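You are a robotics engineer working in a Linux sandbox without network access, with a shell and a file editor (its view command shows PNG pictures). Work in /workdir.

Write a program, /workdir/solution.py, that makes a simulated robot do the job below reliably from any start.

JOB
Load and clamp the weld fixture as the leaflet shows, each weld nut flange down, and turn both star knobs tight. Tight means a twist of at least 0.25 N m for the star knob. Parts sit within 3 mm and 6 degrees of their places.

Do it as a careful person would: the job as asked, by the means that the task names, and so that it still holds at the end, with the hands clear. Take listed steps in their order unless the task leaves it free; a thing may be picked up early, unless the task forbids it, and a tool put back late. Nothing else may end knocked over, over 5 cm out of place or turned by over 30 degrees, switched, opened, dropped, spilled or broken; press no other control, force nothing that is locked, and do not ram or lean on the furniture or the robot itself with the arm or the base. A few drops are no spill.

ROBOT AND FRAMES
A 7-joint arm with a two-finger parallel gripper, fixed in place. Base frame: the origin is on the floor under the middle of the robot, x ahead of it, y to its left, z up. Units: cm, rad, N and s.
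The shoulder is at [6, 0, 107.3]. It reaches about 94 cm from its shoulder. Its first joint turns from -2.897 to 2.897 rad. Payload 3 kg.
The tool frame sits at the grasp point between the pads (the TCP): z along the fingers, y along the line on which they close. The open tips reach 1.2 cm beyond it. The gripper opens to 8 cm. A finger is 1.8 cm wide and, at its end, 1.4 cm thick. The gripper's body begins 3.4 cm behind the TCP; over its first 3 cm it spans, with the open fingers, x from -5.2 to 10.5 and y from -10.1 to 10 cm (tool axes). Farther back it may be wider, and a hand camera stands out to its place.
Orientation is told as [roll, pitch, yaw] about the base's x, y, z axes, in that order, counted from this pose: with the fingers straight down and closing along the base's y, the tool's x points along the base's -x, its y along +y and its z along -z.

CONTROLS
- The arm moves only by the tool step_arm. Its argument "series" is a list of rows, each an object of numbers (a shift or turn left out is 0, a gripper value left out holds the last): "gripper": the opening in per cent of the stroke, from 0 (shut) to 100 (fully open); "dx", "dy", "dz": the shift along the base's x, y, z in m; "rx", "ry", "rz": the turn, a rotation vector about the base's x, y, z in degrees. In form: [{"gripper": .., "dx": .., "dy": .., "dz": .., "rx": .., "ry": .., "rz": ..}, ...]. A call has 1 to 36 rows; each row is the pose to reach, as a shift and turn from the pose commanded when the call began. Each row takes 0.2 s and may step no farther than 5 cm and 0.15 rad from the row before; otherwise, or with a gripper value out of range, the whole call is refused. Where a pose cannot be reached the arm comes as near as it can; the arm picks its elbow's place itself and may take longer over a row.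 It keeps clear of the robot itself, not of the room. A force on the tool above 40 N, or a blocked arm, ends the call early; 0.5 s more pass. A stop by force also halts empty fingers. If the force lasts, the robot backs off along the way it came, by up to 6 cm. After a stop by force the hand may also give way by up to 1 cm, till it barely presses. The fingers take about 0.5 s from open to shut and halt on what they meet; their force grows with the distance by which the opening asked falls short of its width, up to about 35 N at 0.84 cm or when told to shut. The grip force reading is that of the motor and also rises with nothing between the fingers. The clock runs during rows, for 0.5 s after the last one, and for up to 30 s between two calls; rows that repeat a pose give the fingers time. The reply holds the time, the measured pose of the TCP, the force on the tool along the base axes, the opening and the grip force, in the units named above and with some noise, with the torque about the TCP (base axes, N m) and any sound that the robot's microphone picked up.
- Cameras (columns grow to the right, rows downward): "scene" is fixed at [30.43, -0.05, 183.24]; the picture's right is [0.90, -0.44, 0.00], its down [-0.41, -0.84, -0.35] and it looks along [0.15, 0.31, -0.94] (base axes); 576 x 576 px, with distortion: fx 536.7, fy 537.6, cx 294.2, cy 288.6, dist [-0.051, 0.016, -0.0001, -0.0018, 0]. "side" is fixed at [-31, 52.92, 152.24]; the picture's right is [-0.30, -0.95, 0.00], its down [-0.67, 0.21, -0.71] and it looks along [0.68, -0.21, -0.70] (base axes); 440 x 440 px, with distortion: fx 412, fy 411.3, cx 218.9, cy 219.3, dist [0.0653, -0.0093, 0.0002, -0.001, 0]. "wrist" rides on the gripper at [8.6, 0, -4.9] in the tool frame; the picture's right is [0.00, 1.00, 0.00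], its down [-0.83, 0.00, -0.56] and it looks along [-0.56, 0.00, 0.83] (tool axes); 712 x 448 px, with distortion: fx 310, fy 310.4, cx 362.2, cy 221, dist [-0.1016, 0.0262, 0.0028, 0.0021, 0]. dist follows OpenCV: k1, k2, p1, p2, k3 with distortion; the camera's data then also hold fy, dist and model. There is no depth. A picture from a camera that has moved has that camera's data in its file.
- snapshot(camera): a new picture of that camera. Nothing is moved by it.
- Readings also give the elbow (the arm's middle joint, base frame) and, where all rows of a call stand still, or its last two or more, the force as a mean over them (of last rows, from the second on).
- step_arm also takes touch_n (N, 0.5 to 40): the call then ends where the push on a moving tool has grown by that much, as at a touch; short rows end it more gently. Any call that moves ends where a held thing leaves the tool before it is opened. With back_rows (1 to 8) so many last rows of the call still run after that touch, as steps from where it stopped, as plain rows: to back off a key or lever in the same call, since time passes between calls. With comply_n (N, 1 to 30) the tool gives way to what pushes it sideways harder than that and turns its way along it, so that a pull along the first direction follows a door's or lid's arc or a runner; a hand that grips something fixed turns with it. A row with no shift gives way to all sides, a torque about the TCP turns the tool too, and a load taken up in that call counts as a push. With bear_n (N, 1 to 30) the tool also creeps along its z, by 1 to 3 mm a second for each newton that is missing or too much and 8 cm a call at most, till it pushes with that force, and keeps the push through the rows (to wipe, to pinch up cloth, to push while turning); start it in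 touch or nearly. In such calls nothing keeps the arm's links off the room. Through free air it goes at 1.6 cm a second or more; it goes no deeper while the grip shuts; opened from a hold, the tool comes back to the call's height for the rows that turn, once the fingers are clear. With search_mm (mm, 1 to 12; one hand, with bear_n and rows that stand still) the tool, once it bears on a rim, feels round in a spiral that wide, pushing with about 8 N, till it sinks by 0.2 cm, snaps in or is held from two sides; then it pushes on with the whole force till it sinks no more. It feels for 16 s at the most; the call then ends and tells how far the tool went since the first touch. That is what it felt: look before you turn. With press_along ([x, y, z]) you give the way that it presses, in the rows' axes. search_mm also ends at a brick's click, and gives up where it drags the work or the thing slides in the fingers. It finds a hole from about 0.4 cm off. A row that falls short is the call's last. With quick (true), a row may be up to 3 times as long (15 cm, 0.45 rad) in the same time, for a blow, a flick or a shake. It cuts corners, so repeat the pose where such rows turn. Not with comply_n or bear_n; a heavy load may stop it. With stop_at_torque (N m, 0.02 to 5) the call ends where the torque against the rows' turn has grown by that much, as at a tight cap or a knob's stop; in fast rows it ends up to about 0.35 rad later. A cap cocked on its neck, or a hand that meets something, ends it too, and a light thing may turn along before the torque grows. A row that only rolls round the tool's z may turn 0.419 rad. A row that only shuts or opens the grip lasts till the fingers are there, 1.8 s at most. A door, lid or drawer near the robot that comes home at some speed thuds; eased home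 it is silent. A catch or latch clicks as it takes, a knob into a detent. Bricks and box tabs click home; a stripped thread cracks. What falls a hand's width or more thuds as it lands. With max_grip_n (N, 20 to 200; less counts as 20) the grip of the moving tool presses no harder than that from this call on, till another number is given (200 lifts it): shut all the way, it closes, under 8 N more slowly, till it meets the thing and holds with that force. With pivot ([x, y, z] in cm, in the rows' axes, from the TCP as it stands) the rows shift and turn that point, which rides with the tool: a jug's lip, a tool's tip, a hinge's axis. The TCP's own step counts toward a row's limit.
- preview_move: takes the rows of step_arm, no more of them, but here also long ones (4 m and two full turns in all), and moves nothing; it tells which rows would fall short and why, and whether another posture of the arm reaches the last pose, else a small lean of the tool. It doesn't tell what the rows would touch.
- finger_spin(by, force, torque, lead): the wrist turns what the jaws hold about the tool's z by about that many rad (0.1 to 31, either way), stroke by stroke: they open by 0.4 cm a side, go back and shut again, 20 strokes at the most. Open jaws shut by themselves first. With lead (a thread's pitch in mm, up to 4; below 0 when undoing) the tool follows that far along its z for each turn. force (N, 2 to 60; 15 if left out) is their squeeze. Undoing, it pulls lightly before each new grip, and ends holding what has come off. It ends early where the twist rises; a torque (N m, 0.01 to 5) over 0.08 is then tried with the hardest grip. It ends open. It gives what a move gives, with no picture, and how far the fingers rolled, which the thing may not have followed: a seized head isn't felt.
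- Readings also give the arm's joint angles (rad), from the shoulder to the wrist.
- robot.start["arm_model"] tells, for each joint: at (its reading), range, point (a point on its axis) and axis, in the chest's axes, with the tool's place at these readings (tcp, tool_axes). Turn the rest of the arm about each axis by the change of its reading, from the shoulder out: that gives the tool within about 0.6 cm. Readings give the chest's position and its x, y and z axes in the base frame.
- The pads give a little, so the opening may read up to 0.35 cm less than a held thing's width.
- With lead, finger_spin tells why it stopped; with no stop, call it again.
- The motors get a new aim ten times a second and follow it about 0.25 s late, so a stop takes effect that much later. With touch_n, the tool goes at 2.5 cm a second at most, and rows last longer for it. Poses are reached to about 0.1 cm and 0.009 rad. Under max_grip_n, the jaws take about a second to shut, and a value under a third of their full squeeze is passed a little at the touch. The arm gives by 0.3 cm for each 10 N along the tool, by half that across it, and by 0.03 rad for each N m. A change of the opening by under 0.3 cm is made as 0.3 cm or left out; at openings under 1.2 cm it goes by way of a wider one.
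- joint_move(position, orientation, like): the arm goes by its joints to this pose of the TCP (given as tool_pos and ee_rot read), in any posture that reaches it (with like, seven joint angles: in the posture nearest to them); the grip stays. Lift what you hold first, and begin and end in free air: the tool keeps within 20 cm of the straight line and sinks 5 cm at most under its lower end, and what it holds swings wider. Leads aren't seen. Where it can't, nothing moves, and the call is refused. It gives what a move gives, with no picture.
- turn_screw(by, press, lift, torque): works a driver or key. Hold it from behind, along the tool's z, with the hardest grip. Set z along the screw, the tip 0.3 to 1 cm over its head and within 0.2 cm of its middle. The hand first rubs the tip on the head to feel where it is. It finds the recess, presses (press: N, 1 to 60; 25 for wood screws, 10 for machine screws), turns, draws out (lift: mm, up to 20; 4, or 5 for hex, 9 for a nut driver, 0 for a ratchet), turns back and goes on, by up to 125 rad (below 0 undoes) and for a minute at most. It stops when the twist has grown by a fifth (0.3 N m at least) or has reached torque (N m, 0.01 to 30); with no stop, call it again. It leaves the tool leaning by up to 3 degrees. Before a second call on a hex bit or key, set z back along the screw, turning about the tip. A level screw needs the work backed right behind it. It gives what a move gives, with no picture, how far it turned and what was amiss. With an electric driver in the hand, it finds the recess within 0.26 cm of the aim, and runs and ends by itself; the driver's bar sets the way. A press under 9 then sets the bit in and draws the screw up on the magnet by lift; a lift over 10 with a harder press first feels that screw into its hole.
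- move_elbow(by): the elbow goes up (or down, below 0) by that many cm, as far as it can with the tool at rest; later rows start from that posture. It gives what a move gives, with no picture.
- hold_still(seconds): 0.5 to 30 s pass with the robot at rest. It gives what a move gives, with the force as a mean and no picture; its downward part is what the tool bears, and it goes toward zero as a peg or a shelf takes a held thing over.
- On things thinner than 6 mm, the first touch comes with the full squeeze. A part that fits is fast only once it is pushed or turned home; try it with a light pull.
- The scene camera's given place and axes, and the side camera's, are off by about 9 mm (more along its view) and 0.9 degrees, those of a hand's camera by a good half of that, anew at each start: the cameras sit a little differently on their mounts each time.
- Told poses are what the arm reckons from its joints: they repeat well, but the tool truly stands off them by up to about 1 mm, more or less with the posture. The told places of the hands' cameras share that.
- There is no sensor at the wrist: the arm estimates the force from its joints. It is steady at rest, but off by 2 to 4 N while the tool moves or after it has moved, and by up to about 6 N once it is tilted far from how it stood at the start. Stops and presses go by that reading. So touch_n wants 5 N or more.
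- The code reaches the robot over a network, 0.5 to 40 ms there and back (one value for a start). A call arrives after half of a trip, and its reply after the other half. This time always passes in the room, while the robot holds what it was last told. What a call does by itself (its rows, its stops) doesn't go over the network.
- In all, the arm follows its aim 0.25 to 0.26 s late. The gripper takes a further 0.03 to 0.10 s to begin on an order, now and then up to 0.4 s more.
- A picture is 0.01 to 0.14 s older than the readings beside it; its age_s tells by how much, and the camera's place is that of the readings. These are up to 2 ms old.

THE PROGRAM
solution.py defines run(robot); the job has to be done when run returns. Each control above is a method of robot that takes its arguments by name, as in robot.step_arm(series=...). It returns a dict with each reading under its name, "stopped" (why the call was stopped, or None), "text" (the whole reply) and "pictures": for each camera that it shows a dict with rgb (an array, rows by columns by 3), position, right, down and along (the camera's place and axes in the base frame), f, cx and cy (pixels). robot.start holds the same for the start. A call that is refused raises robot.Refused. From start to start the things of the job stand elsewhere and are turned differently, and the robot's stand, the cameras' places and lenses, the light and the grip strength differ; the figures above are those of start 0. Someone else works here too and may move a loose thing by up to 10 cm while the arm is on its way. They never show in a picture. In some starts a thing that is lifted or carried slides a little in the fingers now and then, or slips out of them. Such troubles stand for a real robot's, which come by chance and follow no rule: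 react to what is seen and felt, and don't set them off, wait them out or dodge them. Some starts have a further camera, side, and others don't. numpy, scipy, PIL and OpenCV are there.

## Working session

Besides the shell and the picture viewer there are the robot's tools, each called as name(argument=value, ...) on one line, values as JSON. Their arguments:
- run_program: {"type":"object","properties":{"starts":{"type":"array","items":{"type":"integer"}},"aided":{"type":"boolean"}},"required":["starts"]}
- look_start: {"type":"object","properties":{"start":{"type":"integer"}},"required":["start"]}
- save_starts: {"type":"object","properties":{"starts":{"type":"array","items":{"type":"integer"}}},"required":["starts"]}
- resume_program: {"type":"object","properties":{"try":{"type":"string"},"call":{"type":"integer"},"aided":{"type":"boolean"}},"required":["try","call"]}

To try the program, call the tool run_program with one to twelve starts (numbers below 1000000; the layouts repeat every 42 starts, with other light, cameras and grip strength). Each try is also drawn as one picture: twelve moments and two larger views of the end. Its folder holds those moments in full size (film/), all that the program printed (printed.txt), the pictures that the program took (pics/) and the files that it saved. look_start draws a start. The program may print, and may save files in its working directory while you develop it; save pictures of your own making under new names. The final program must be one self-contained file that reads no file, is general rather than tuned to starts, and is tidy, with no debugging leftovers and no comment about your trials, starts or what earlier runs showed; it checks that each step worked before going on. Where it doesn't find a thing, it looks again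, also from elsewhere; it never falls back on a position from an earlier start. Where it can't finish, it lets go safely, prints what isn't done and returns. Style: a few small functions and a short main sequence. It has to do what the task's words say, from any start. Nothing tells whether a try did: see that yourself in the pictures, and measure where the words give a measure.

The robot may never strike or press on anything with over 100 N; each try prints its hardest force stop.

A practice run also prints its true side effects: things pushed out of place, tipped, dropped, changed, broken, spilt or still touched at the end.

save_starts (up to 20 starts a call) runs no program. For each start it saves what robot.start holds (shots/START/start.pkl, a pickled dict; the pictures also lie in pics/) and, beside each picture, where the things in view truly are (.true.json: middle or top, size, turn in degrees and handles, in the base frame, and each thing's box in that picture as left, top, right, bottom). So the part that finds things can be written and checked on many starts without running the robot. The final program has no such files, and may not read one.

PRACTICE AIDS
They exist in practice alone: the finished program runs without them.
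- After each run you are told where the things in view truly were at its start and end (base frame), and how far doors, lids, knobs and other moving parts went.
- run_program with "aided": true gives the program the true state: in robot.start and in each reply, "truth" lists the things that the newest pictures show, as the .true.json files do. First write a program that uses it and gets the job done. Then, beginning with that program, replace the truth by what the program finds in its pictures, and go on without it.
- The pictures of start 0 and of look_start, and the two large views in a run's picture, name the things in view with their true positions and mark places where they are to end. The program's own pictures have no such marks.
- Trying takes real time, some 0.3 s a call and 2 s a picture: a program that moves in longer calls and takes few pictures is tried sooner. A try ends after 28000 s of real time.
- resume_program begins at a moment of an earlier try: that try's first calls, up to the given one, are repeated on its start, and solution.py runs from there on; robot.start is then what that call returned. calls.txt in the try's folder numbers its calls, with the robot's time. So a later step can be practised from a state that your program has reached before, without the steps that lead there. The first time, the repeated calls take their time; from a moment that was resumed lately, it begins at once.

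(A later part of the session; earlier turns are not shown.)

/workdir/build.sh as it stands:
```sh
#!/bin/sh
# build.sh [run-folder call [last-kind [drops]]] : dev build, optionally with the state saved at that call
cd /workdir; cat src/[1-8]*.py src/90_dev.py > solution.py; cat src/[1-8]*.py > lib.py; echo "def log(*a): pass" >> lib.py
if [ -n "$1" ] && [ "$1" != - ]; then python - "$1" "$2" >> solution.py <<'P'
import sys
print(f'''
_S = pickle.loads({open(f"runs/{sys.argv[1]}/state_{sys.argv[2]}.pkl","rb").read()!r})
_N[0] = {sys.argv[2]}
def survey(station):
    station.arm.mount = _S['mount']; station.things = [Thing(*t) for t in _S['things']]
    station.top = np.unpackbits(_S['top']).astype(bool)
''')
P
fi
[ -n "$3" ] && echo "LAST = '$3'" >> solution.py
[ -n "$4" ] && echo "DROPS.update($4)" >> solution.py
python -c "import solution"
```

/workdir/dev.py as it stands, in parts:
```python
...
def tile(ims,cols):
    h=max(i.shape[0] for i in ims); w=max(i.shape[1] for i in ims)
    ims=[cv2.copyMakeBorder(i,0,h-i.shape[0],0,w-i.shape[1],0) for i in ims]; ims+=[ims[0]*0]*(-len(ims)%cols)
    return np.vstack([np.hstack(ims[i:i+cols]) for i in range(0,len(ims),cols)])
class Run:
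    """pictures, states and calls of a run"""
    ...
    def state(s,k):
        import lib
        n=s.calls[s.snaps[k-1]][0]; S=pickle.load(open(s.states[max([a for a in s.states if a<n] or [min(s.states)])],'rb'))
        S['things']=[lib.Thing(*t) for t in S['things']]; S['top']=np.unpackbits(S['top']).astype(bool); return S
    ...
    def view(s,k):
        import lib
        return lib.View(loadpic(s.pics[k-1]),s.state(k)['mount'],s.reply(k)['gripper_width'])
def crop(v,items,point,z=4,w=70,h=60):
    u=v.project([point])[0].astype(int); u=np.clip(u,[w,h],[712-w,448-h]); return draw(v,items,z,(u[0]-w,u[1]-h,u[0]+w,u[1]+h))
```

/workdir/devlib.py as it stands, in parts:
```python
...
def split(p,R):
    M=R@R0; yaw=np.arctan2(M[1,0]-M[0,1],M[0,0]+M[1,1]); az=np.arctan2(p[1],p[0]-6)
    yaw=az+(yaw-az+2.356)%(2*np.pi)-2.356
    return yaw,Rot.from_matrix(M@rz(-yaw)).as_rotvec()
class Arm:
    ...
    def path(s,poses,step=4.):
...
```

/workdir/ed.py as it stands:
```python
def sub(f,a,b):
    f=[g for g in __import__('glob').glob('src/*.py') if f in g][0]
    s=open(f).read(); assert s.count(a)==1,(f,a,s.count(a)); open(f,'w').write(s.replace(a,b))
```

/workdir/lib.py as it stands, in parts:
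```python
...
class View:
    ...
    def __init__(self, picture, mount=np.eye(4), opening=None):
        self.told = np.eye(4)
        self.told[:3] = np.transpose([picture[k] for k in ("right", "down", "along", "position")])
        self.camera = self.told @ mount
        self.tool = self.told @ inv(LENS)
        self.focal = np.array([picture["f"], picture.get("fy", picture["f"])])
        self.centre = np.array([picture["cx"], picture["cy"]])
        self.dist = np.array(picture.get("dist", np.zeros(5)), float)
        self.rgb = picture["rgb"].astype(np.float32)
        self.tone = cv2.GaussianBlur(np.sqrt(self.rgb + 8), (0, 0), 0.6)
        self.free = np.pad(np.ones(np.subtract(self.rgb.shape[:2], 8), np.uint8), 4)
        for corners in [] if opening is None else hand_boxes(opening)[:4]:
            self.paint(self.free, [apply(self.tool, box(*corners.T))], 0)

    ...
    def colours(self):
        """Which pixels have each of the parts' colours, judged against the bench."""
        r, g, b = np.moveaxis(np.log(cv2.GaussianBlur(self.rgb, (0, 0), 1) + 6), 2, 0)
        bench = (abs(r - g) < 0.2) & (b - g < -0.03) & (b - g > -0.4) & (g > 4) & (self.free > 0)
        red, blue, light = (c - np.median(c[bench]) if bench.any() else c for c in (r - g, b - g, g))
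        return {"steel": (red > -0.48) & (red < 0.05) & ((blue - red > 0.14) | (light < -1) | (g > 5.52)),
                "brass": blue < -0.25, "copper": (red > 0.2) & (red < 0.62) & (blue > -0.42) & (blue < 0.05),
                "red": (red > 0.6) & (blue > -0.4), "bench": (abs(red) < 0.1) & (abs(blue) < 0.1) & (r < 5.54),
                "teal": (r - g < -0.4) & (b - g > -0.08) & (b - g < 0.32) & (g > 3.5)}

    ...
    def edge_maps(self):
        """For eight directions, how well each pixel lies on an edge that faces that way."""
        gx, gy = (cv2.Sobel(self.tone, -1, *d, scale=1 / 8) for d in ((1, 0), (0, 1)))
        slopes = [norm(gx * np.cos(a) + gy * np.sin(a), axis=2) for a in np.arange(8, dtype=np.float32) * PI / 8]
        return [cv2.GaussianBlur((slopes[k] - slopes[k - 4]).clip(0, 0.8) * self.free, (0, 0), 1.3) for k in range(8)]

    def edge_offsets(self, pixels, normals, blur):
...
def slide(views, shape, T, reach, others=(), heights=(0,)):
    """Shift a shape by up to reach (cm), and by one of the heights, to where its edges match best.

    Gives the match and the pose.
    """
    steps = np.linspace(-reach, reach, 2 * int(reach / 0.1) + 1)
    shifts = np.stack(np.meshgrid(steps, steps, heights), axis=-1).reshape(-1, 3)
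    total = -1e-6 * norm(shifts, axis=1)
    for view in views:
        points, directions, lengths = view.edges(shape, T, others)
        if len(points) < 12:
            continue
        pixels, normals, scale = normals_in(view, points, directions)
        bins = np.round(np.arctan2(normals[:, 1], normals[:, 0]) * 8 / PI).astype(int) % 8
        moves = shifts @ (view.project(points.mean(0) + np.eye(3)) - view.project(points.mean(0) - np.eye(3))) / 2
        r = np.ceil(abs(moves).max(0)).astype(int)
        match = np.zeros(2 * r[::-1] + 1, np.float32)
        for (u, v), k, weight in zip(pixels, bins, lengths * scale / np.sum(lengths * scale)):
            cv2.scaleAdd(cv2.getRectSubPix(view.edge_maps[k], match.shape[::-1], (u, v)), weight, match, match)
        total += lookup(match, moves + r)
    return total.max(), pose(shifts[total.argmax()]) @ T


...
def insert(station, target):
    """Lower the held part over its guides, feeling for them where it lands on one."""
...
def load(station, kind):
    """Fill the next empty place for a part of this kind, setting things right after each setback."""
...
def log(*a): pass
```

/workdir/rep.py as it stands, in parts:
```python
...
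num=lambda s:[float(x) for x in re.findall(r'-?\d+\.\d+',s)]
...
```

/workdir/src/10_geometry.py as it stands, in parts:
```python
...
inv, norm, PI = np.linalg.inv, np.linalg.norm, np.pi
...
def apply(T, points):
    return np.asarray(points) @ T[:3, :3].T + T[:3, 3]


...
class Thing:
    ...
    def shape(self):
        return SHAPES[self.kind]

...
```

run_program(starts=[100,101,102,103,104,105,106,107,108,109,110,111])

```text
start 100: the program ran to its end; ended at 1039 s after 423 calls; force stops 0; side effects: none; picture: runs/035_start100/film.png
truly, at the start (base frame, cm): backing block middle [2.2, 53.6, 76.0], turned -75.0 degrees; hinge pillar middle [19.6, 41.6, 74.9], turned -51.0 degrees; door stay bracket middle [55.5, 20.9, 75.9], turned 107.0 degrees; pilot pin middle [40.0, 57.0, 76.5], turned -73.0 degrees; hinge doubler middle [8.5, 64.2, 74.7], turned 63.0 degrees; angle cleat middle [52.3, 4.3, 75.2], turned -123.0 degrees; clamp strap middle [61.6, 34.6, 74.6], turned -130.0 degrees; pilot pin middle [27.0, 74.4, 76.5], turned 94.0 degrees; hinge doubler middle [-6.8, 61.3, 74.7], turned -158.0 degrees; angle cleat middle [64.0, 14.4, 75.2], turned 123.0 degrees; clamp strap middle [45.8, 11.0, 74.6], turned -137.0 degrees; weld nut middle [20.5, 71.7, 74.5], turned 108.0 degrees; weld nut middle [10.5, 74.4, 74.5], turned -29.0 degrees; weld nut middle [20.0, 56.5, 74.5], turned -161.0 degrees; weld nut middle [31.3, 70.8, 74.5], turned 78.0 degrees; star knob middle [70.8, 25.1, 75.0], turned 167.0 degrees
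truly, at the end (base frame, cm): backing block middle [39.9, 39.9, 77.4], turned -45.0 degrees; hinge pillar middle [39.9, 39.9, 77.2], turned -45.0 degrees; door stay bracket middle [40.0, 39.9, 79.0], turned -45.0 degrees; pilot pin middle [32.6, 47.2, 78.3], turned -30.0 degrees; hinge doubler middle [35.9, 44.1, 77.8], turned -45.0 degrees; angle cleat middle [41.2, 33.1, 77.7], turned -45.0 degrees; clamp strap middle [51.1, 33.0, 78.8], turned -45.0 degrees; pilot pin middle [47.2, 32.7, 78.3], turned 72.0 degrees; hinge doubler middle [44.0, 35.8, 77.8], turned 135.0 degrees; angle cleat middle [33.1, 41.2, 77.7], turned -45.0 degrees; clamp strap middle [33.0, 51.1, 78.8], turned -45.0 degrees; weld nut middle [43.0, 36.9, 78.9], turned 75.0 degrees; weld nut middle [45.1, 34.8, 78.9], turned -47.0 degrees; weld nut middle [34.8, 45.1, 78.9], turned -165.0 degrees; weld nut middle [36.9, 43.0, 78.9], turned 76.0 degrees; star knob middle [33.9, 52.0, 80.4], turned 125.0 degrees
pillar: the pillar is not where it was
The fixture is loaded and both knobs are tight.

start 101: the program ran to its end; ended at 1061 s after 443 calls; force stops 0; side effects: none; picture: runs/035_start101/film.png
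truly, at the start (base frame, cm): backing block middle [11.3, 38.1, 76.0], turned -22.0 degrees; hinge pillar middle [28.3, 34.5, 74.9], turned -46.0 degrees; door stay bracket middle [54.0, 11.7, 75.9], turned -17.0 degrees; pilot pin middle [18.1, 79.8, 76.5], turned -82.0 degrees; hinge doubler middle [8.4, 46.9, 74.7], turned -60.0 degrees; angle cleat middle [46.9, 48.7, 75.2], turned -117.0 degrees; clamp strap middle [43.6, 18.5, 74.6], turned -175.0 degrees; pilot pin middle [23.6, 78.3, 76.5], turned 51.0 degrees; hinge doubler middle [3.2, 70.3, 74.7], turned -132.0 degrees; angle cleat middle [39.9, 10.1, 75.2], turned -98.0 degrees; clamp strap middle [65.4, 14.5, 74.6], turned 55.0 degrees; weld nut middle [26.9, 23.4, 74.5], turned -42.0 degrees; weld nut middle [19.3, 57.1, 74.5], turned 28.0 degrees; weld nut middle [-0.7, 57.4, 74.5], turned 69.0 degrees; weld nut middle [28.6, 75.6, 74.5], turned -17.0 degrees; star knob middle [52.2, 28.9, 75.0], turned 120.0 degrees
truly, at the end (base frame, cm): backing block middle [36.4, 43.4, 77.4], turned -45.0 degrees; hinge pillar middle [36.4, 43.4, 77.2], turned -45.0 degrees; door stay bracket middle [36.4, 43.3, 79.0], turned -45.0 degrees; pilot pin middle [43.7, 36.2, 78.3], turned -82.0 degrees; hinge doubler middle [32.3, 47.5, 77.8], turned -45.0 degrees; angle cleat middle [37.8, 36.7, 77.7], turned -45.0 degrees; clamp strap middle [29.5, 54.7, 78.8], turned -45.0 degrees; pilot pin middle [29.1, 50.8, 78.3], turned 69.0 degrees; hinge doubler middle [40.5, 39.4, 77.8], turned 135.0 degrees; angle cleat middle [29.6, 44.7, 77.7], turned -45.0 degrees; clamp strap middle [47.6, 36.6, 78.8], turned -45.0 degrees; weld nut middle [33.3, 46.5, 78.9], turned -51.0 degrees; weld nut middle [31.2,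 48.6, 78.9], turned -48.0 degrees; weld nut middle [41.6, 38.4, 78.9], turned 15.0 degrees; weld nut middle [39.5, 40.4, 78.9], turned -105.0 degrees; star knob middle [30.3, 55.5, 80.4], turned 123.0 degrees
knob: a move stopped in row 4: the held thing left the tool
The fixture is loaded and both knobs are tight.

start 102: the program ran to its end; ended at 1083 s after 445 calls; force stops 0; side effects: none; picture: runs/035_start102/film.png
truly, at the start (base frame, cm): backing block middle [0.9, 59.2, 76.0], turned 136.0 degrees; hinge pillar middle [24.3, 29.7, 74.9], turned 130.0 degrees; door stay bracket middle [48.6, 27.3, 75.9], turned -143.0 degrees; pilot pin middle [6.2, 51.1, 76.5], turned -25.0 degrees; hinge doubler middle [28.2, 82.6, 74.7], turned 148.0 degrees; angle cleat middle [52.8, 32.7, 75.2], turned 155.0 degrees; clamp strap middle [58.4, 6.5, 74.6], turned -135.0 degrees; pilot pin middle [14.6, 65.1, 76.5], turned -79.0 degrees; hinge doubler middle [15.0, 52.2, 74.7], turned 154.0 degrees; angle cleat middle [56.3, -1.8, 75.2], turned -124.0 degrees; clamp strap middle [71.0, 20.1, 74.6], turned -168.0 degrees; weld nut middle [42.8, 53.4, 74.5], turned 170.0 degrees; weld nut middle [0.9, 48.0, 74.5], turned 74.0 degrees; weld nut middle [2.3, 75.4, 74.5], turned 175.0 degrees; weld nut middle [20.1, 58.8, 74.5], turned -129.0 degrees; star knob middle [63.6, 31.5, 75.0], turned -54.0 degrees
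truly, at the end (base frame, cm): backing block middle [36.4, 43.5, 77.4], turned 135.0 degrees; hinge pillar middle [36.4, 43.6, 77.2], turned 135.0 degrees; door stay bracket middle [36.4, 43.6, 79.0], turned -46.0 degrees; pilot pin middle [43.7, 36.2, 78.3], turned -73.0 degrees; hinge doubler middle [40.5, 39.4, 77.8], turned 135.0 degrees; angle cleat middle [37.7, 36.6, 77.7], turned -45.0 degrees; clamp strap middle [47.5, 36.6, 78.8], turned -45.0 degrees; pilot pin middle [29.1, 50.8, 78.3], turned -79.0 degrees; hinge doubler middle [32.3, 47.6, 77.8], turned 135.0 degrees; angle cleat middle [29.6, 44.8, 77.7], turned -45.0 degrees; clamp strap middle [29.6, 54.7, 78.8], turned -45.0 degrees; weld nut middle [31.2, 48.7, 78.9], turned 136.0 degrees; weld nut middle [39.4, 40.5, 78.9], turned 15.0 degrees; weld nut middle [41.5, 38.4, 78.9], turned 135.0 degrees; weld nut middle [33.4, 46.5, 78.9], turned -105.0 degrees; star knob middle [30.3, 55.5, 80.4], turned -105.0 degrees
The fixture is loaded and both knobs are tight.

start 103: the program ran to its end; ended at 1062 s after 427 calls; force stops 0; side effects: none; picture: runs/035_start103/film.png
truly, at the start (base frame, cm): backing block middle [11.4, 53.4, 76.0], turned 49.0 degrees; hinge pillar middle [30.6, 27.9, 74.9], turned -46.0 degrees; door stay bracket middle [57.2, -4.6, 75.9], turned 153.0 degrees; pilot pin middle [4.9, 44.8, 76.5], turned 29.0 degrees; hinge doubler middle [11.5, 42.5, 74.7], turned 52.0 degrees; angle cleat middle [61.6, 10.7, 75.2], turned -114.0 degrees; clamp strap middle [64.4, 32.0, 74.6], turned -110.0 degrees; pilot pin middle [23.8, 47.9, 76.5], turned 78.0 degrees; hinge doubler middle [-8.0, 65.0, 74.7], turned -179.0 degrees; angle cleat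 middle [73.3, 16.4, 75.2], turned 58.0 degrees; clamp strap middle [49.2, 3.1, 74.6], turned -30.0 degrees; weld nut middle [14.9, 72.7, 74.5], turned -62.0 degrees; weld nut middle [25.8, 71.6, 74.5], turned 60.0 degrees; weld nut middle [41.0, 55.2, 74.5], turned 111.0 degrees; weld nut middle [1.7, 53.3, 74.5], turned -111.0 degrees; star knob middle [54.4, 23.1, 75.0], turned 79.0 degrees
truly, at the end (base frame, cm): backing block middle [40.0, 40.0, 77.4], turned -45.0 degrees; hinge pillar middle [39.9, 40.0, 77.2], turned -45.0 degrees; door stay bracket middle [40.0, 40.0, 79.0], turned -45.0 degrees; pilot pin middle [47.2, 32.7, 78.3], turned -4.0 degrees; hinge doubler middle [35.8, 44.1, 77.8], turned -45.0 degrees; angle cleat middle [33.1, 41.4, 77.7], turned -45.0 degrees; clamp strap middle [33.1, 51.2, 78.8], turned -45.0 degrees; pilot pin middle [32.7, 47.3, 78.3], turned 96.0 degrees; hinge doubler middle [44.1, 35.9, 77.8], turned 135.0 degrees; angle cleat middle [41.2, 33.1, 77.7], turned -45.0 degrees; clamp strap middle [51.2, 33.1, 78.8], turned -45.0 degrees; weld nut middle [43.0, 37.0, 78.9], turned -105.0 degrees; weld nut middle [34.9, 45.1, 78.9], turned 15.0 degrees; weld nut middle [45.1, 34.7, 78.9], turned -165.0 degrees; weld nut middle [37.0, 43.0, 78.9], turned -165.0 degrees; star knob middle [33.9, 52.0, 80.4], turned 127.0 degrees
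The fixture is loaded and both knobs are tight.

start 104: the program ran to its end; ended at 1179 s after 460 calls; force stops 0; side effects: none; picture: runs/035_start104/film.png
truly, at the start (base frame, cm): backing block middle [26.1, 65.2, 76.0], turned 53.0 degrees; hinge pillar middle [34.1, 43.5, 74.9], turned -43.0 degrees; door stay bracket middle [70.0, 28.3, 75.9], turned 178.0 degrees; pilot pin middle [21.1, 42.5, 76.5], turned 94.0 degrees; hinge doubler middle [34.8, 76.7, 74.7], turned -138.0 degrees; angle cleat middle [57.2, 31.3, 75.2], turned -31.0 degrees; clamp strap middle [61.0, 52.4, 74.6], turned 48.0 degrees; pilot pin middle [14.8, 79.6, 76.5], turned -138.0 degrees; hinge doubler middle [2.6, 63.1, 74.7], turned -46.0 degrees; angle cleat middle [68.0, 1.9, 75.2], turned 125.0 degrees; clamp strap middle [55.5, 19.1, 74.6], turned 37.0 degrees; weld nut middle [16.0, 67.9, 74.5], turned 78.0 degrees; weld nut middle [22.5, 74.6, 74.5], turned 95.0 degrees; weld nut middle [26.7, 40.3, 74.5], turned 33.0 degrees; weld nut middle [24.1, 58.4, 74.5], turned 26.0 degrees; star knob middle [39.1, 26.5, 75.0], turned -57.0 degrees
truly, at the end (base frame, cm): backing block middle [47.0, 47.1, 77.4], turned -45.0 degrees; hinge pillar middle [47.0, 47.0, 77.2], turned -45.0 degrees; door stay bracket middle [47.0, 47.0, 79.0], turned -45.0 degrees; pilot pin middle [39.8, 54.3, 78.3], turned 119.0 degrees; hinge doubler middle [51.1, 43.0, 77.8], turned 135.0 degrees; angle cleat middle [48.3, 40.1, 77.7], turned -45.0 degrees; clamp strap middle [58.2, 40.2, 78.8], turned -45.0 degrees; pilot pin middle [54.3, 39.8, 78.3], turned 174.0 degrees; hinge doubler middle [42.9, 51.1, 77.8], turned -45.0 degrees; angle cleat middle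 [40.2, 48.4, 77.7], turned -45.0 degrees; clamp strap middle [40.2, 58.2, 78.8], turned -45.0 degrees; weld nut middle [52.1, 41.9, 78.9], turned 15.0 degrees; weld nut middle [50.1, 44.0, 78.9], turned 75.0 degrees; weld nut middle [44.0, 50.1, 78.9], turned 15.0 degrees; weld nut middle [41.8, 52.2, 78.9], turned 15.0 degrees; star knob middle [40.9, 59.0, 80.4], turned 10.0 degrees
doubler: the doubler is not where it was
The fixture is loaded and both knobs are tight.

start 105: the program ran to its end; ended at 1339 s after 522 calls; force stops 0; side effects: none; picture: runs/035_start105/film.png
truly, at the start (base frame, cm): backing block middle [23.3, 66.6, 76.0], turned 42.0 degrees; hinge pillar middle [46.8, 24.8, 74.9], turned 112.0 degrees; door stay bracket middle [78.2, 31.0, 75.9], turned 169.0 degrees; pilot pin middle [37.4, 67.2, 77.1], turned 122.0 degrees; hinge doubler middle [9.4, 59.2, 74.7], turned 171.0 degrees; angle cleat middle [79.0, 20.8, 75.2], turned 171.0 degrees; clamp strap middle [68.0, 2.0, 74.6], turned -62.0 degrees; pilot pin middle [30.1, 56.1, 76.5], turned -170.0 degrees; hinge doubler middle [37.4, 76.8, 74.7], turned 41.0 degrees; angle cleat middle [58.6, 54.1, 75.2], turned -172.0 degrees; clamp strap middle [67.6, 30.4, 74.6], turned -109.0 degrees; weld nut middle [29.9, 68.9, 74.5], turned -159.0 degrees; weld nut middle [33.9, 39.7, 74.5], turned 45.0 degrees; weld nut middle [31.8, 35.7, 74.5], turned -2.0 degrees; weld nut middle [38.9, 42.5, 74.5], turned -53.0 degrees; star knob middle [66.2, 10.8, 75.0], turned 28.0 degrees
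truly, at the end (base frame, cm): backing block middle [50.6, 43.5, 77.4], turned -45.0 degrees; hinge pillar middle [50.6, 43.5, 77.2], turned 135.0 degrees; door stay bracket middle [50.6, 43.5, 79.0], turned -45.0 degrees; pilot pin middle [57.8, 36.2, 78.3], turned 102.0 degrees; hinge doubler middle [46.4, 47.6, 77.8], turned 135.0 degrees; angle cleat middle [43.7, 44.8, 77.7], turned -45.0 degrees; clamp strap middle [61.7, 36.6, 78.8], turned -45.0 degrees; pilot pin middle [43.3, 50.8, 78.3], turned -160.0 degrees; hinge doubler middle [54.7, 39.3, 77.8], turned -45.0 degrees; angle cleat middle [51.9, 36.6, 77.7], turned -45.0 degrees; clamp strap middle [43.5, 54.7, 78.8], turned -47.0 degrees; weld nut middle [53.6, 40.4, 78.9], turned -165.0 degrees; weld nut middle [45.3, 48.7, 78.9], turned 75.0 degrees; weld nut middle [47.5, 46.5, 78.9], turned 15.0 degrees; weld nut middle [55.8, 38.4, 78.9], turned -45.0 degrees; star knob middle [44.5, 55.5, 80.4], turned 131.0 degrees
cleat: the cleat didn't come up
cleat: the cleat didn't come up
knob: the knob didn't come up
The fixture is loaded and both knobs are tight.

start 106: the program ran to its end; ended at 1131 s after 449 calls; force stops 0; side effects: none; picture: runs/035_start106/film.png
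truly, at the start (base frame, cm): backing block middle [22.2, 69.3, 76.0], turned 23.0 degrees; hinge pillar middle [31.0, 30.9, 74.9], turned -51.0 degrees; door stay bracket middle [51.8, 22.9, 75.9], turned 87.0 degrees; pilot pin middle [42.4, 69.2, 76.5], turned 38.0 degrees; hinge doubler middle [10.9, 49.8, 74.7], turned 135.0 degrees; angle cleat middle [62.6, -4.4, 75.2], turned 128.0 degrees; clamp strap middle [50.5, 10.5, 74.6], turned 11.0 degrees; pilot pin middle [14.0, 60.9, 76.5], turned -79.0 degrees; hinge doubler middle [-3.9, 57.1, 74.7], turned -39.0 degrees; angle cleat middle [62.4, 8.3, 75.2], turned -131.0 degrees; clamp strap middle [18.4, 31.0, 74.6], turned -129.0 degrees; weld nut middle [17.3, 64.9, 74.5], turned -8.0 degrees; weld nut middle [4.2, 53.4, 74.5], turned 113.0 degrees; weld nut middle [17.4, 82.8, 74.5], turned -9.0 degrees; weld nut middle [43.9, 63.3, 74.5], turned 10.0 degrees; star knob middle [61.0, 22.1, 75.0], turned 142.0 degrees
truly, at the end (base frame, cm): backing block middle [40.0, 39.9, 77.4], turned -45.0 degrees; hinge pillar middle [40.0, 39.9, 77.2], turned -45.0 degrees; door stay bracket middle [39.9, 39.9, 79.0], turned -45.0 degrees; pilot pin middle [47.3, 32.7, 78.3], turned 20.0 degrees; hinge doubler middle [35.8, 44.0, 77.8], turned 135.0 degrees; angle cleat middle [41.2, 33.1, 77.7], turned -45.0 degrees; clamp strap middle [51.1, 33.0, 78.8], turned -45.0 degrees; pilot pin middle [32.7, 47.2, 78.3], turned -79.0 degrees; hinge doubler middle [44.0, 35.9, 77.8], turned -45.0 degrees; angle cleat middle [33.1, 41.3, 77.7], turned -45.0 degrees; clamp strap middle [33.0, 51.2, 78.8], turned -45.0 degrees; weld nut middle [34.7, 45.1, 78.9], turned -45.0 degrees; weld nut middle [36.9, 43.0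, 78.9], turned 74.0 degrees; weld nut middle [45.1, 34.8, 78.9], turned -45.0 degrees; weld nut middle [43.0, 37.0, 78.9], turned -45.0 degrees; star knob middle [33.9, 52.0, 80.4], turned -131.0 degrees
bracket: the bracket didn't come up
The fixture is loaded and both knobs are tight.

start 107: the program ran to its end; ended at 1168 s after 476 calls; force stops 0; side effects: none; picture: runs/035_start107/film.png
truly, at the start (base frame, cm): backing block middle [48.8, 53.4, 76.0], turned 37.0 degrees; hinge pillar middle [50.2, 13.0, 74.9], turned -31.0 degrees; door stay bracket middle [88.6, 9.7, 75.9], turned 91.0 degrees; pilot pin middle [27.5, 49.5, 76.5], turned -167.0 degrees; hinge doubler middle [30.9, 28.0, 74.7], turned -32.0 degrees; angle cleat middle [71.0, 17.9, 75.2], turned 19.0 degrees; clamp strap middle [85.1, -5.3, 74.6], turned -37.0 degrees; pilot pin middle [52.2, 49.0, 76.5], turned 1.0 degrees; hinge doubler middle [32.7, 44.4, 74.7], turned 46.0 degrees; angle cleat middle [70.3, -7.0, 75.2], turned 129.0 degrees; clamp strap middle [80.9, 17.3, 74.6], turned -60.0 degrees; weld nut middle [35.2, 59.7, 74.5], turned -6.0 degrees; weld nut middle [22.6, 41.7, 74.5], turned -54.0 degrees; weld nut middle [24.8, 64.5, 74.5], turned -141.0 degrees; weld nut middle [38.1, 36.5, 74.5], turned 7.0 degrees; star knob middle [67.2, -1.0, 75.0], turned 133.0 degrees
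truly, at the end (base frame, cm): backing block middle [54.1, 32.8, 77.4], turned -45.0 degrees; hinge pillar middle [54.1, 32.8, 77.2], turned -45.0 degrees; door stay bracket middle [54.2, 32.8, 79.0], turned -45.0 degrees; pilot pin middle [61.4, 25.6, 78.3], turned 156.0 degrees; hinge doubler middle [58.2, 28.7, 77.8], turned -45.0 degrees; angle cleat middle [47.3, 34.2, 77.7], turned -45.0 degrees; clamp strap middle [65.3, 26.0, 78.8], turned -45.0 degrees; pilot pin middle [46.9, 40.1, 78.3], turned -74.0 degrees; hinge doubler middle [50.0, 37.0, 77.8], turned -45.0 degrees; angle cleat middle [55.4, 26.0, 77.7], turned -45.0 degrees; clamp strap middle [47.2, 44.0, 78.8], turned -45.0 degrees; weld nut middle [59.3, 27.7, 78.9], turned -46.0 degrees; weld nut middle [49.0, 38.1, 78.9], turned -105.0 degrees; weld nut middle [51.1, 35.9, 78.9], turned -165.0 degrees; weld nut middle [57.1, 29.8, 78.9], turned 15.0 degrees; star knob middle [48.0, 44.9, 80.4], turned -126.0 degrees
nut: the nut is not where it was
The fixture is loaded and both knobs are tight.

start 108: the program ran to its end; ended at 1179 s after 467 calls; force stops 0; side effects: none; picture: runs/035_start108/film.png
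truly, at the start (base frame, cm): backing block middle [17.1, 48.8, 76.0], turned -165.0 degrees; hinge pillar middle [50.3, 19.6, 74.9], turned 135.0 degrees; door stay bracket middle [88.2, 9.0, 75.9], turned 14.0 degrees; pilot pin middle [50.3, 67.1, 76.5], turned 110.0 degrees; hinge doubler middle [34.4, 43.0, 74.7], turned 105.0 degrees; angle cleat middle [81.8, 16.2, 75.2], turned -125.0 degrees; clamp strap middle [76.0, 8.3, 74.6], turned -135.0 degrees; pilot pin middle [28.1, 37.8, 76.5], turned -117.0 degrees; hinge doubler middle [25.1, 46.0, 74.7], turned 24.0 degrees; angle cleat middle [67.1, -10.5, 75.2], turned 39.0 degrees; clamp strap middle [83.1, -12.9, 74.6], turned 88.0 degrees; weld nut middle [44.7, 41.4, 74.5], turned 63.0 degrees; weld nut middle [55.2, 44.2, 74.5], turned 112.0 degrees; weld nut middle [51.1, 56.3, 74.5], turned -95.0 degrees; weld nut middle [39.5, 64.2, 74.5], turned 47.0 degrees; star knob middle [69.5, -1.0, 75.0], turned 89.0 degrees
truly, at the end (base frame, cm): backing block middle [61.2, 25.8, 77.4], turned 135.0 degrees; hinge pillar middle [61.1, 25.8, 77.2], turned 135.0 degrees; door stay bracket middle [61.2, 25.7, 79.0], turned -45.0 degrees; pilot pin middle [68.4, 18.5, 78.3], turned 82.0 degrees; hinge doubler middle [57.0, 29.9, 77.8], turned 135.0 degrees; angle cleat middle [62.4, 19.0, 77.7], turned -46.0 degrees; clamp strap middle [54.3, 37.0, 78.8], turned -45.0 degrees; pilot pin middle [53.8, 33.1, 78.3], turned -136.0 degrees; hinge doubler middle [65.3, 21.7, 77.8], turned -45.0 degrees; angle cleat middle [54.2, 27.1, 77.7], turned -46.0 degrees; clamp strap middle [72.4, 18.9, 78.8], turned -45.0 degrees; weld nut middle [56.0, 31.0, 78.9], turned 74.0 degrees; weld nut middle [66.4,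 20.6, 78.9], turned 75.0 degrees; weld nut middle [58.1, 28.9, 78.9], turned -165.0 degrees; weld nut middle [64.2, 22.8, 78.9], turned 15.0 degrees; star knob middle [55.1, 37.8, 80.4], turned 175.0 degrees
The fixture is loaded and both knobs are tight.

start 109: the program ran to its end; ended at 1168 s after 469 calls; force stops 0; side effects: none; picture: runs/035_start109/film.png
truly, at the start (base frame, cm): backing block middle [34.1, 81.7, 76.0], turned -106.0 degrees; hinge pillar middle [39.2, 35.8, 74.9], turned -40.0 degrees; door stay bracket middle [71.2, 7.8, 75.9], turned 9.0 degrees; pilot pin middle [49.6, 67.1, 76.5], turned -136.0 degrees; hinge doubler middle [12.5, 54.1, 74.7], turned 161.0 degrees; angle cleat middle [87.0, 30.5, 75.2], turned 25.0 degrees; clamp strap middle [71.0, 16.4, 74.6], turned -144.0 degrees; pilot pin middle [23.3, 66.3, 76.5], turned 117.0 degrees; hinge doubler middle [20.7, 75.6, 74.7], turned 47.0 degrees; angle cleat middle [59.4, 17.9, 75.2], turned 27.0 degrees; clamp strap middle [57.3, 24.6, 74.6], turned 120.0 degrees; weld nut middle [32.4, 53.2, 74.5], turned -66.0 degrees; weld nut middle [41.6, 74.2, 74.5], turned -126.0 degrees; weld nut middle [34.9, 61.9, 74.5], turned 101.0 degrees; weld nut middle [23.2, 58.8, 74.5], turned -14.0 degrees; star knob middle [26.9, 33.5, 75.0], turned 146.0 degrees
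truly, at the end (base frame, cm): backing block middle [50.6, 43.4, 77.4], turned 135.0 degrees; hinge pillar middle [50.5, 43.4, 77.2], turned -45.0 degrees; door stay bracket middle [50.6, 43.3, 79.0], turned -45.0 degrees; pilot pin middle [43.3, 50.7, 78.3], turned -145.0 degrees; hinge doubler middle [46.4, 47.6, 77.8], turned 135.0 degrees; angle cleat middle [51.9, 36.7, 77.7], turned -45.0 degrees; clamp strap middle [61.8, 36.6, 78.8], turned -45.0 degrees; pilot pin middle [57.8, 36.2, 78.3], turned 89.0 degrees; hinge doubler middle [54.6, 39.4, 77.8], turned -45.0 degrees; angle cleat middle [43.7, 44.8, 77.7], turned -45.0 degrees; clamp strap middle [43.6, 54.7, 78.8], turned -45.0 degrees; weld nut middle [45.4, 48.7, 78.9], turned -45.0 degrees; weld nut middle [55.7, 38.3, 78.9], turned -165.0 degrees; weld nut middle [47.5, 46.6, 78.9], turned 15.0 degrees; weld nut middle [53.6, 40.4, 78.9], turned -45.0 degrees; star knob middle [44.5, 55.5, 80.4], turned 64.0 degrees
block: a move stopped in row 6: the held thing left the tool
The fixture is loaded and both knobs are tight.

start 110: the program ran to its end; ended at 1096 s after 433 calls; force stops 0; side effects: none; picture: runs/035_start110/film.png
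truly, at the start (base frame, cm): backing block middle [64.9, 24.9, 76.0], turned -103.0 degrees; hinge pillar middle [39.4, -7.4, 74.9], turned -118.0 degrees; door stay bracket middle [42.2, -25.3, 75.9], turned -89.0 degrees; pilot pin middle [34.5, 24.2, 76.5], turned 12.0 degrees; hinge doubler middle [45.0, 11.9, 74.7], turned 0.0 degrees; angle cleat middle [46.9, -46.2, 75.2], turned -89.0 degrees; clamp strap middle [61.1, -52.5, 74.6], turned 75.0 degrees; pilot pin middle [65.1, -6.7, 76.4], turned 111.0 degrees; hinge doubler middle [53.3, 14.5, 74.7], turned 47.0 degrees; angle cleat middle [42.3, -37.6, 75.2], turned 151.0 degrees; clamp strap middle [51.3, -59.1, 74.6], turned -60.0 degrees; weld nut middle [55.8, 24.6, 74.5], turned -78.0 degrees; weld nut middle [67.4, -1.4, 74.5], turned 122.0 degrees; weld nut middle [41.8, 20.1, 74.5], turned 29.0 degrees; weld nut middle [36.8, 15.8, 74.5], turned -167.0 degrees; star knob middle [48.6, -39.8, 75.0], turned 66.0 degrees
truly, at the end (base frame, cm): backing block middle [56.4, -9.9, 77.4], turned -90.0 degrees; hinge pillar middle [56.4, -9.9, 77.2], turned -90.0 degrees; door stay bracket middle [56.4, -9.9, 79.0], turned -90.0 degrees; pilot pin middle [56.5, -20.3, 78.3], turned -51.0 degrees; hinge doubler middle [56.5, -15.7, 77.8], turned -90.0 degrees; angle cleat middle [52.5, -4.2, 77.7], turned -89.0 degrees; clamp strap middle [59.4, 2.8, 78.8], turned -90.0 degrees; pilot pin middle [56.5, 0.3, 78.3], turned 56.0 degrees; hinge doubler middle [56.4, -4.1, 77.8], turned 90.0 degrees; angle cleat middle [52.5, -15.8, 77.7], turned -90.0 degrees; clamp strap middle [59.6, -22.8, 78.8], turned -90.0 degrees; weld nut middle [56.5, -14.3, 78.9], turned -84.0 degrees; weld nut middle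 [56.5, -17.3, 78.9], turned 35.0 degrees; weld nut middle [56.4, -2.6, 78.9], turned -30.0 degrees; weld nut middle [56.4, -5.6, 78.9], turned 150.0 degrees; star knob middle [60.7, -22.8, 80.4], turned 113.0 degrees
The fixture is loaded and both knobs are tight.

start 111: the program did not end by itself; ended at 50 s after 33 calls; force stops 0; side effects: none; picture: runs/035_start111/film.png
truly, at the start (base frame, cm): backing block middle [15.0, 56.2, 76.0], turned 89.0 degrees; hinge pillar middle [35.7, 21.6, 74.9], turned -44.0 degrees; door stay bracket middle [69.1, 35.0, 75.9], turned 91.0 degrees; pilot pin middle [28.0, 39.3, 76.5], turned 152.0 degrees; hinge doubler middle [19.0, 32.8, 74.7], turned 84.0 degrees; angle cleat middle [52.2, 9.9, 75.2], turned 113.0 degrees; clamp strap middle [78.1, 24.4, 74.6], turned -30.0 degrees; pilot pin middle [25.0, 43.8, 76.5], turned 66.0 degrees; hinge doubler middle [22.8, 74.5, 74.7], turned 109.0 degrees; angle cleat middle [62.4, -3.1, 75.2], turned 65.0 degrees; clamp strap middle [70.6, 8.5, 74.6], turned -103.0 degrees; weld nut middle [20.2, 63.9, 74.5], turned -175.0 degrees; weld nut middle [35.6, 30.9, 74.5], turned -15.0 degrees; weld nut middle [6.6, 55.4, 74.5], turned -62.0 degrees; weld nut middle [17.3, 45.8, 74.5], turned -15.0 degrees; star knob middle [64.0, -10.9, 75.0], turned -74.0 degrees
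truly, at the end (base frame, cm): backing block middle [15.0, 56.2, 76.0], turned 89.0 degrees; hinge pillar middle [35.7, 21.6, 74.9], turned -44.0 degrees; door stay bracket middle [69.1, 35.0, 75.9], turned 91.0 degrees; pilot pin middle [28.0, 39.3, 76.5], turned 152.0 degrees; hinge doubler middle [19.0, 32.8, 74.7], turned 84.0 degrees; angle cleat middle [52.2, 9.9, 75.2], turned 113.0 degrees; clamp strap middle [78.1, 24.4, 74.6], turned -30.0 degrees; pilot pin middle [25.0, 43.8, 76.5], turned 66.0 degrees; hinge doubler middle [22.8, 74.5, 74.7], turned 109.0 degrees; angle cleat middle [62.4, -3.1, 75.2], turned 65.0 degrees; clamp strap middle [70.6, 8.5, 74.6], turned -103.0 degrees; weld nut middle [20.2, 63.9, 74.5], turned -175.0 degrees; weld nut middle [35.6, 30.9, 74.5], turned -15.0 degrees; weld nut middle [6.6, 55.4, 74.5], turned -62.0 degrees; weld nut middle [17.3, 45.8, 74.5], turned -15.0 degrees; star knob middle [64.0, -10.9, 75.0], turned -74.0 degrees
```

```bash
cd /workdir; ls -la --time-style=full-iso runs/035_start111 runs/035_start110 | cut -c24-100; tail -20 runs/035_start111/printed.txt; tail -5 runs/035_start111/calls.txt | cut -c1-200; tail -8 runs/035_start111/log.txt | cut -c1-160; free -m; df -h . | tail -1
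```

```text
ent    4096 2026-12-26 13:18:29.018543994 +0000 .
ent    4096 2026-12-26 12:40:24.546434782 +0000 ..
ent  609935 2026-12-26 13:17:43.582541822 +0000 calls.pkl
ent    8982 1970-01-01 00:00:00.000000000 +0000 calls.txt
ent    4096 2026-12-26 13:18:28.970543992 +0000 film
ent 1209117 1970-01-01 00:00:00.000000000 +0000 film.png
ent   13590 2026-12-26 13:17:42.322541762 +0000 log.txt
ent    4096 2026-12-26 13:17:42.202541756 +0000 pics
ent      48 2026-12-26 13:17:42.322541762 +0000 printed.txt
ent   78537 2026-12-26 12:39:29.696090684 +0000 solution.py
ent   10798 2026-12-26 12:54:49.784931552 +0000 state_107.pkl
ent   10798 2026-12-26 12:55:44.245066303 +0000 state_120.pkl
ent   10798 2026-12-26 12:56:17.999476331 +0000 state_132.pkl
ent   10798 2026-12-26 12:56:50.403928558 +0000 state_144.pkl
ent   10798 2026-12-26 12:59:13.927295484 +0000 state_172.pkl
ent   10798 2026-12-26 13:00:38.457559664 +0000 state_185.pkl
ent   10798 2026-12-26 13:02:06.322497015 +0000 state_198.pkl
ent   10798 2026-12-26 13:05:07.365268607 +0000 state_228.pkl
ent   10798 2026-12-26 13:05:47.439517052 +0000 state_242.pkl
ent   10798 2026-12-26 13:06:14.104981776 +0000 state_254.pkl
ent   10798 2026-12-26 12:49:18.840970837 +0000 state_30.pkl
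ent   10798 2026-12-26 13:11:59.291135183 +0000 state_343.pkl
ent   10798 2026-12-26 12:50:09.145014986 +0000 state_42.pkl
ent   10798 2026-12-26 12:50:57.493889512 +0000 state_56.pkl
ent   10798 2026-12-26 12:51:42.584970772 +0000 state_69.pkl
ent   10798 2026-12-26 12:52:32.030145981 +0000 state_81.pkl
ent   10798 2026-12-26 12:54:04.025025634 +0000 state_94.pkl



ent    4096 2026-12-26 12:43:24.450443382 +0000 .
ent    4096 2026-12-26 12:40:24.546434782 +0000 ..
ent     625 1970-01-01 00:00:00.000000000 +0000 calls.txt
ent    4096 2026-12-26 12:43:23.938443358 +0000 film
ent 1095670 1970-01-01 00:00:00.000000000 +0000 film.png
ent      73 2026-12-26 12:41:04.866606819 +0000 log.txt
ent    4096 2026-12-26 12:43:17.914443070 +0000 pics
ent       0 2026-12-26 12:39:23.822431879 +0000 printed.txt
ent   78537 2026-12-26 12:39:23.519509541 +0000 solution.py
29 44.7 s snapshot
30 47.0 s step_arm
31 47.0 s snapshot
32 50.0 s step_arm
33 50.0 s snapshot
33/12 seed steel [0.23 -16.03 0.60] pillar 0.82 [35.62 21.53 75.00] 1.80
               total        used        free      shared  buff/cache   available
Mem:            3984         351        3629          13         237        3633
Swap:              0           0           0
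/dev/vda        252G  5.3G   76G   7% /
```

```bash
cd /workdir && python rep.py $(ls runs | grep 035_ | grep -v 111) | cut -c1-330
```

```text
## runs/035_start100 422/71 The fixture is loaded and both knobs are tight.

 66/21 pillar: [22]refit 10.2 s0.06; [22]! the pillar is not where it was @-16,-13,7;
## runs/035_start101 442/71 The fixture is loaded and both knobs are tight.

 70/21 pillar: [23]inhand 0.25 slid [0.06, 0.03, 0.58, 0.03, 0.67];
 334/64 knob: [65]! a move stopped in row @23,12,10;
## runs/035_start102 444/75 The fixture is loaded and both knobs are tight.

 53/18 block: [20]inhand 0.26 slid [-0.04, 0.01, 0.7, -0.33, 0.72];
 169/46 bracket: [51]refit 0.1 s0.42;
 209/56 cleat: [63]check [0.03 -0.03 -0.03] [0.62 -0.05 0.08] 0.54;
 241/63 strap: [65]inhand 0.25 slid [-0.2, 0.01, 0.43, -0.99, 0.82];
## runs/035_start103 425/67 The fixture is loaded and both knobs are tight.

 76/21 pillar: [23]inhand 0.46 slid [-0.01, 0.07, 0.03, -0.42, 0.46];
## runs/035_start104 459/79 The fixture is loaded and both knobs are tight.

 45/15 pin: [17]inhand 0.47 slid [-0.1, -0.01, 0.01, -0.23, 0.54];
 84/24 doubler: [25]refit 0.2 s0.07; [25]! the doubler is not where it was @-43,-20,7;
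 249/66 strap: [66]fetch up1.0 c1.6;
## runs/035_start105 521/95 The fixture is loaded and both knobs are tight.

 40/15 pin: [17]inhand 0.48 slid [-0.25, 0.02, 0.31, 1.52, 0.5]; [18]check [-0.05 0.06 0.01] [0.29 0.20 -0.19] 0.51;
 183/50 bracket: [54]saw bracket 0.59 @28,-1,1.9 t1 m0; [55]refit 0.1 s0.47;
 225/60 cleat: [61]! the cleat didn't come up @-3,14,7; [69]! the cleat didn't come up @-22,-3,7;
 399/84 knob: [85]! the knob didn't come up @39,-4,7; [88]saw knob 0.59 @36,-3,1.8 t90 m0; [88]fetch up0.0 c0.4;
## runs/035_start106 448/75 The fixture is loaded and both knobs are tight.

 158/43 nut: [49]inhand 0.26 slid [0.01, 0.03, 0.33, -0.63, 0.77];
 187/50 bracket: [51]! the bracket didn't come up @20,-4,7; [56]inhand 0.45 slid [0.02, 0.03, 0.12, -0.53, 0.55];
## runs/035_start107 475/83 The fixture is loaded and both knobs are tight.

 48/15 pin: [17]inhand 0.49 slid [-0.09, 0.01, 0.03, -1.27, 0.56];
 60/18 block: [20]inhand 0.29 slid [0.07, 0.02, 0.45, 1.9, 0.69];
 87/24 doubler: [27]check [-0.06 -0.00 0.09] [-0.14 -0.08 -0.31] 0.52;
 164/43 nut: [48]refit 0.2 s0.0; [48]! the nut is not where it was @-36,2,6;
 201/54 bracket: [55]refit 0.1 s0.46;
## runs/035_start108 466/79 The fixture is loaded and both knobs are tight.

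 47/15 pin: [17]inhand 0.48 slid [0.2, 0.01, -0.03, -1.93, 0.63];
 272/69 knob: [71]inhand 0.3 slid [-0.08, 0.02, -0.16, -0.68, 0.72];
 361/72 knob: [73]grip 3.33/3.62;
## runs/035_start109 468/79 The fixture is loaded and both knobs are tight.

 55/18 block: [23]! a move stopped in row @-17,-1,11;
## runs/035_start110 432/71 The fixture is loaded and both knobs are tight.

 42/15 pin: [17]inhand 0.46 slid [0.03, 0.01, -0.05, 0.83, 0.51];
```

```bash
cd /workdir && python - <<'E'
from ed import sub
sub('20','''        self.rgb = picture["rgb"].astype(np.float32)
        self.tone = cv2.GaussianBlur(np.sqrt(self.rgb + 8), (0, 0), 0.6)
''','''        self.rgb = picture["rgb"]
        self.tone = cv2.GaussianBlur(np.sqrt(self.rgb.astype(np.float32) + 8), (0, 0), 0.6)
''')
sub('20','cv2.GaussianBlur(self.rgb, (0, 0), 1)','cv2.GaussianBlur(self.rgb.astype(np.float32), (0, 0), 1)')
sub('20','''        return [cv2.GaussianBlur((slopes[k] - slopes[k - 4]).clip(0, 0.8) * self.free, (0, 0), 1.3) for k in range(8)]
''','''        maps = ((slopes[k] - slopes[k - 4]).clip(0, 0.8) * self.free for k in range(8))
        return [cv2.convertScaleAbs(cv2.GaussianBlur(edges, (0, 0), 1.3), alpha=300) for edges in maps]
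''')
sub('20','''            cv2.scaleAdd(cv2.getRectSubPix(view.edge_maps[k], match.shape[::-1], (u, v)), weight, match, match)
''','''            patch = cv2.getRectSubPix(view.edge_maps[k], match.shape[::-1], (u, v), patchType=cv2.CV_32F)
            cv2.scaleAdd(patch, weight, match, match)
''')
sub('20','total = -1e-6 * norm(shifts, axis=1)','total = -3e-4 * norm(shifts, axis=1)')
E
./build.sh; python /tmp/mem.py; grep -v seed runs/035_start105/log.txt | sed -n '/^225/,/===== strap/p' | cut -c1-170
```

```text
imports (89, 89)
lib (104, 105)
run (105, 105)
views (173, 173)
leaflet (187, 193) 1.6298084259033203
top (204, 211)
17 (252, 262) 46.68049883842468 uint8 float32
225/60 check [0.09 -0.10 0.02] [0.06 -0.17 0.47] 0.79
225/60 ===== cleat t 557.20 q [0.36 0.53 0.50 2.10 -0.43 0.61 -2.77]
225/60 fetch cleat [-1.88 13.20 0.03] 1.00 0.18 [-0.00 0.01 -1.00] 0.70
228/61 refit [-0.01 -0.01 -0.02] [-0.06 0.01 -0.25] 0.61 lean 0.01
231/61 grip 0.23 0.22 19.00
232/61 SETBACK the cleat didn't come up 584.30 [-3.09 14.05 6.71] 0.00 stopped in row 2: the held thing left the tool; the commanded pose is now the measured one
240/64 review [58.36 55.58 74.00] missing []
240/64 fetch cleat [-1.77 14.51 0.02] 1.00 0.06 [-0.02 0.01 -1.00] 0.70
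242/65 refit [0.02 -0.01 0.01] [0.05 0.04 -0.34] 0.61 lean 0.02
245/65 grip 0.20 0.22 29.70
248/65 set down [-22.40 -2.40 1.58] [0.00 0.00 -1.00] -0.63 [0.01 0.04 2.13] stopped in row 6: the force on the tool changed by
256/68 review [33.84 56.27 77.36] missing []
258/69 refit [-0.04 -0.01 -0.07] [0.02 -0.01 0.23] 0.72 lean 0.00
261/69 grip 3.57 3.60 29.90
262/69 SETBACK the cleat didn't come up 680.10 [-21.85 -2.87 6.51] 0.00 stopped in row 2: the held thing left the tool; the commanded pose is now the measured one
270/72 review [33.15 56.87 74.00] missing []
272/73 refit [-0.02 -0.00 -0.06] [0.02 -0.04 0.17] 0.72 lean 0.00
275/73 grip 3.57 3.60 29.80
278/74 inhand [-0.02 0.02 0.00] 0.66 [-0.06 0.02 0.02] -0.45 0.67 [0.78 0.00 0.36]
278/74 fixture [-0.04 -0.00 -0.06] room 0.46
279/74 insert [-0.02 0.05 -0.04] 3.57 stopped in row 27: the force on the tool changed by as much as was ask
282/75 check [0.05 -0.10 0.01] [0.26 -0.47 0.30] 0.75
282/75 ===== strap t 734.40 q [0.35 0.49 0.31 2.10 -0.27 0.58 -3.07]
```

```bash
cd /workdir && python - <<'E'
import glob,pickle,numpy as np
from rep import num
o=[]
for d in sorted(glob.glob('runs/02[7-9]_*')+glob.glob('runs/03[1-5]_*')):
    try: calls={c[0]:c for c in pickle.load(open(d+'/calls.pkl','rb'))}
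    except Exception: continue
    L=open(d+'/log.txt').read().splitlines(); kind=''
    for l in L:
        if ' fetch ' in l: kind=l.split()[2]
        if ' set down ' in l:
            v=num(l); n=int(l.split('/')[0]); o.append(v[9])
            if v[9]>0.5 and n in calls: print(d[5:],n,kind,v[3:6],v[9],calls[n][3]['wrist_force'],calls[n][3]['gripper_width'])
print(len(o),np.percentile(o,[10,50,90]))
E
python - <<'E'
import sys; sys.path.insert(0,'/workdir')
import os; os.chdir('/workdir')
from tfind import *
R=Run('035_start105'); F=R.state(65)['things'][0].pose
ims=[crop(R.view(k),[],apply(F,p),z=2,w=130,h=90) for k,p in ((61,(-2,13,1)),(65,(-2,14,1)),(66,(-22,-2,1)),(67,(-22,-2,1)),(69,(-22,-2,1)),(71,(-22,-2,1)))]
cv2.imwrite('v/a.png',tile(ims,3))
E
```

```text
029_start56 307 nut [0.2, 0.0, -0.98] 0.51 [1.1, 0.2, 0.5] 1.65
031_start44 71 pillar [0.0, 0.0, -1.0] 1.52 [0.6, 0.5, -1.2] 3.59
035_start105 248 cleat [0.0, 0.0, -1.0] 2.13 [-0.1, 0.1, 1.2] 0.14
157 [-0.03   0.02   0.084]
```

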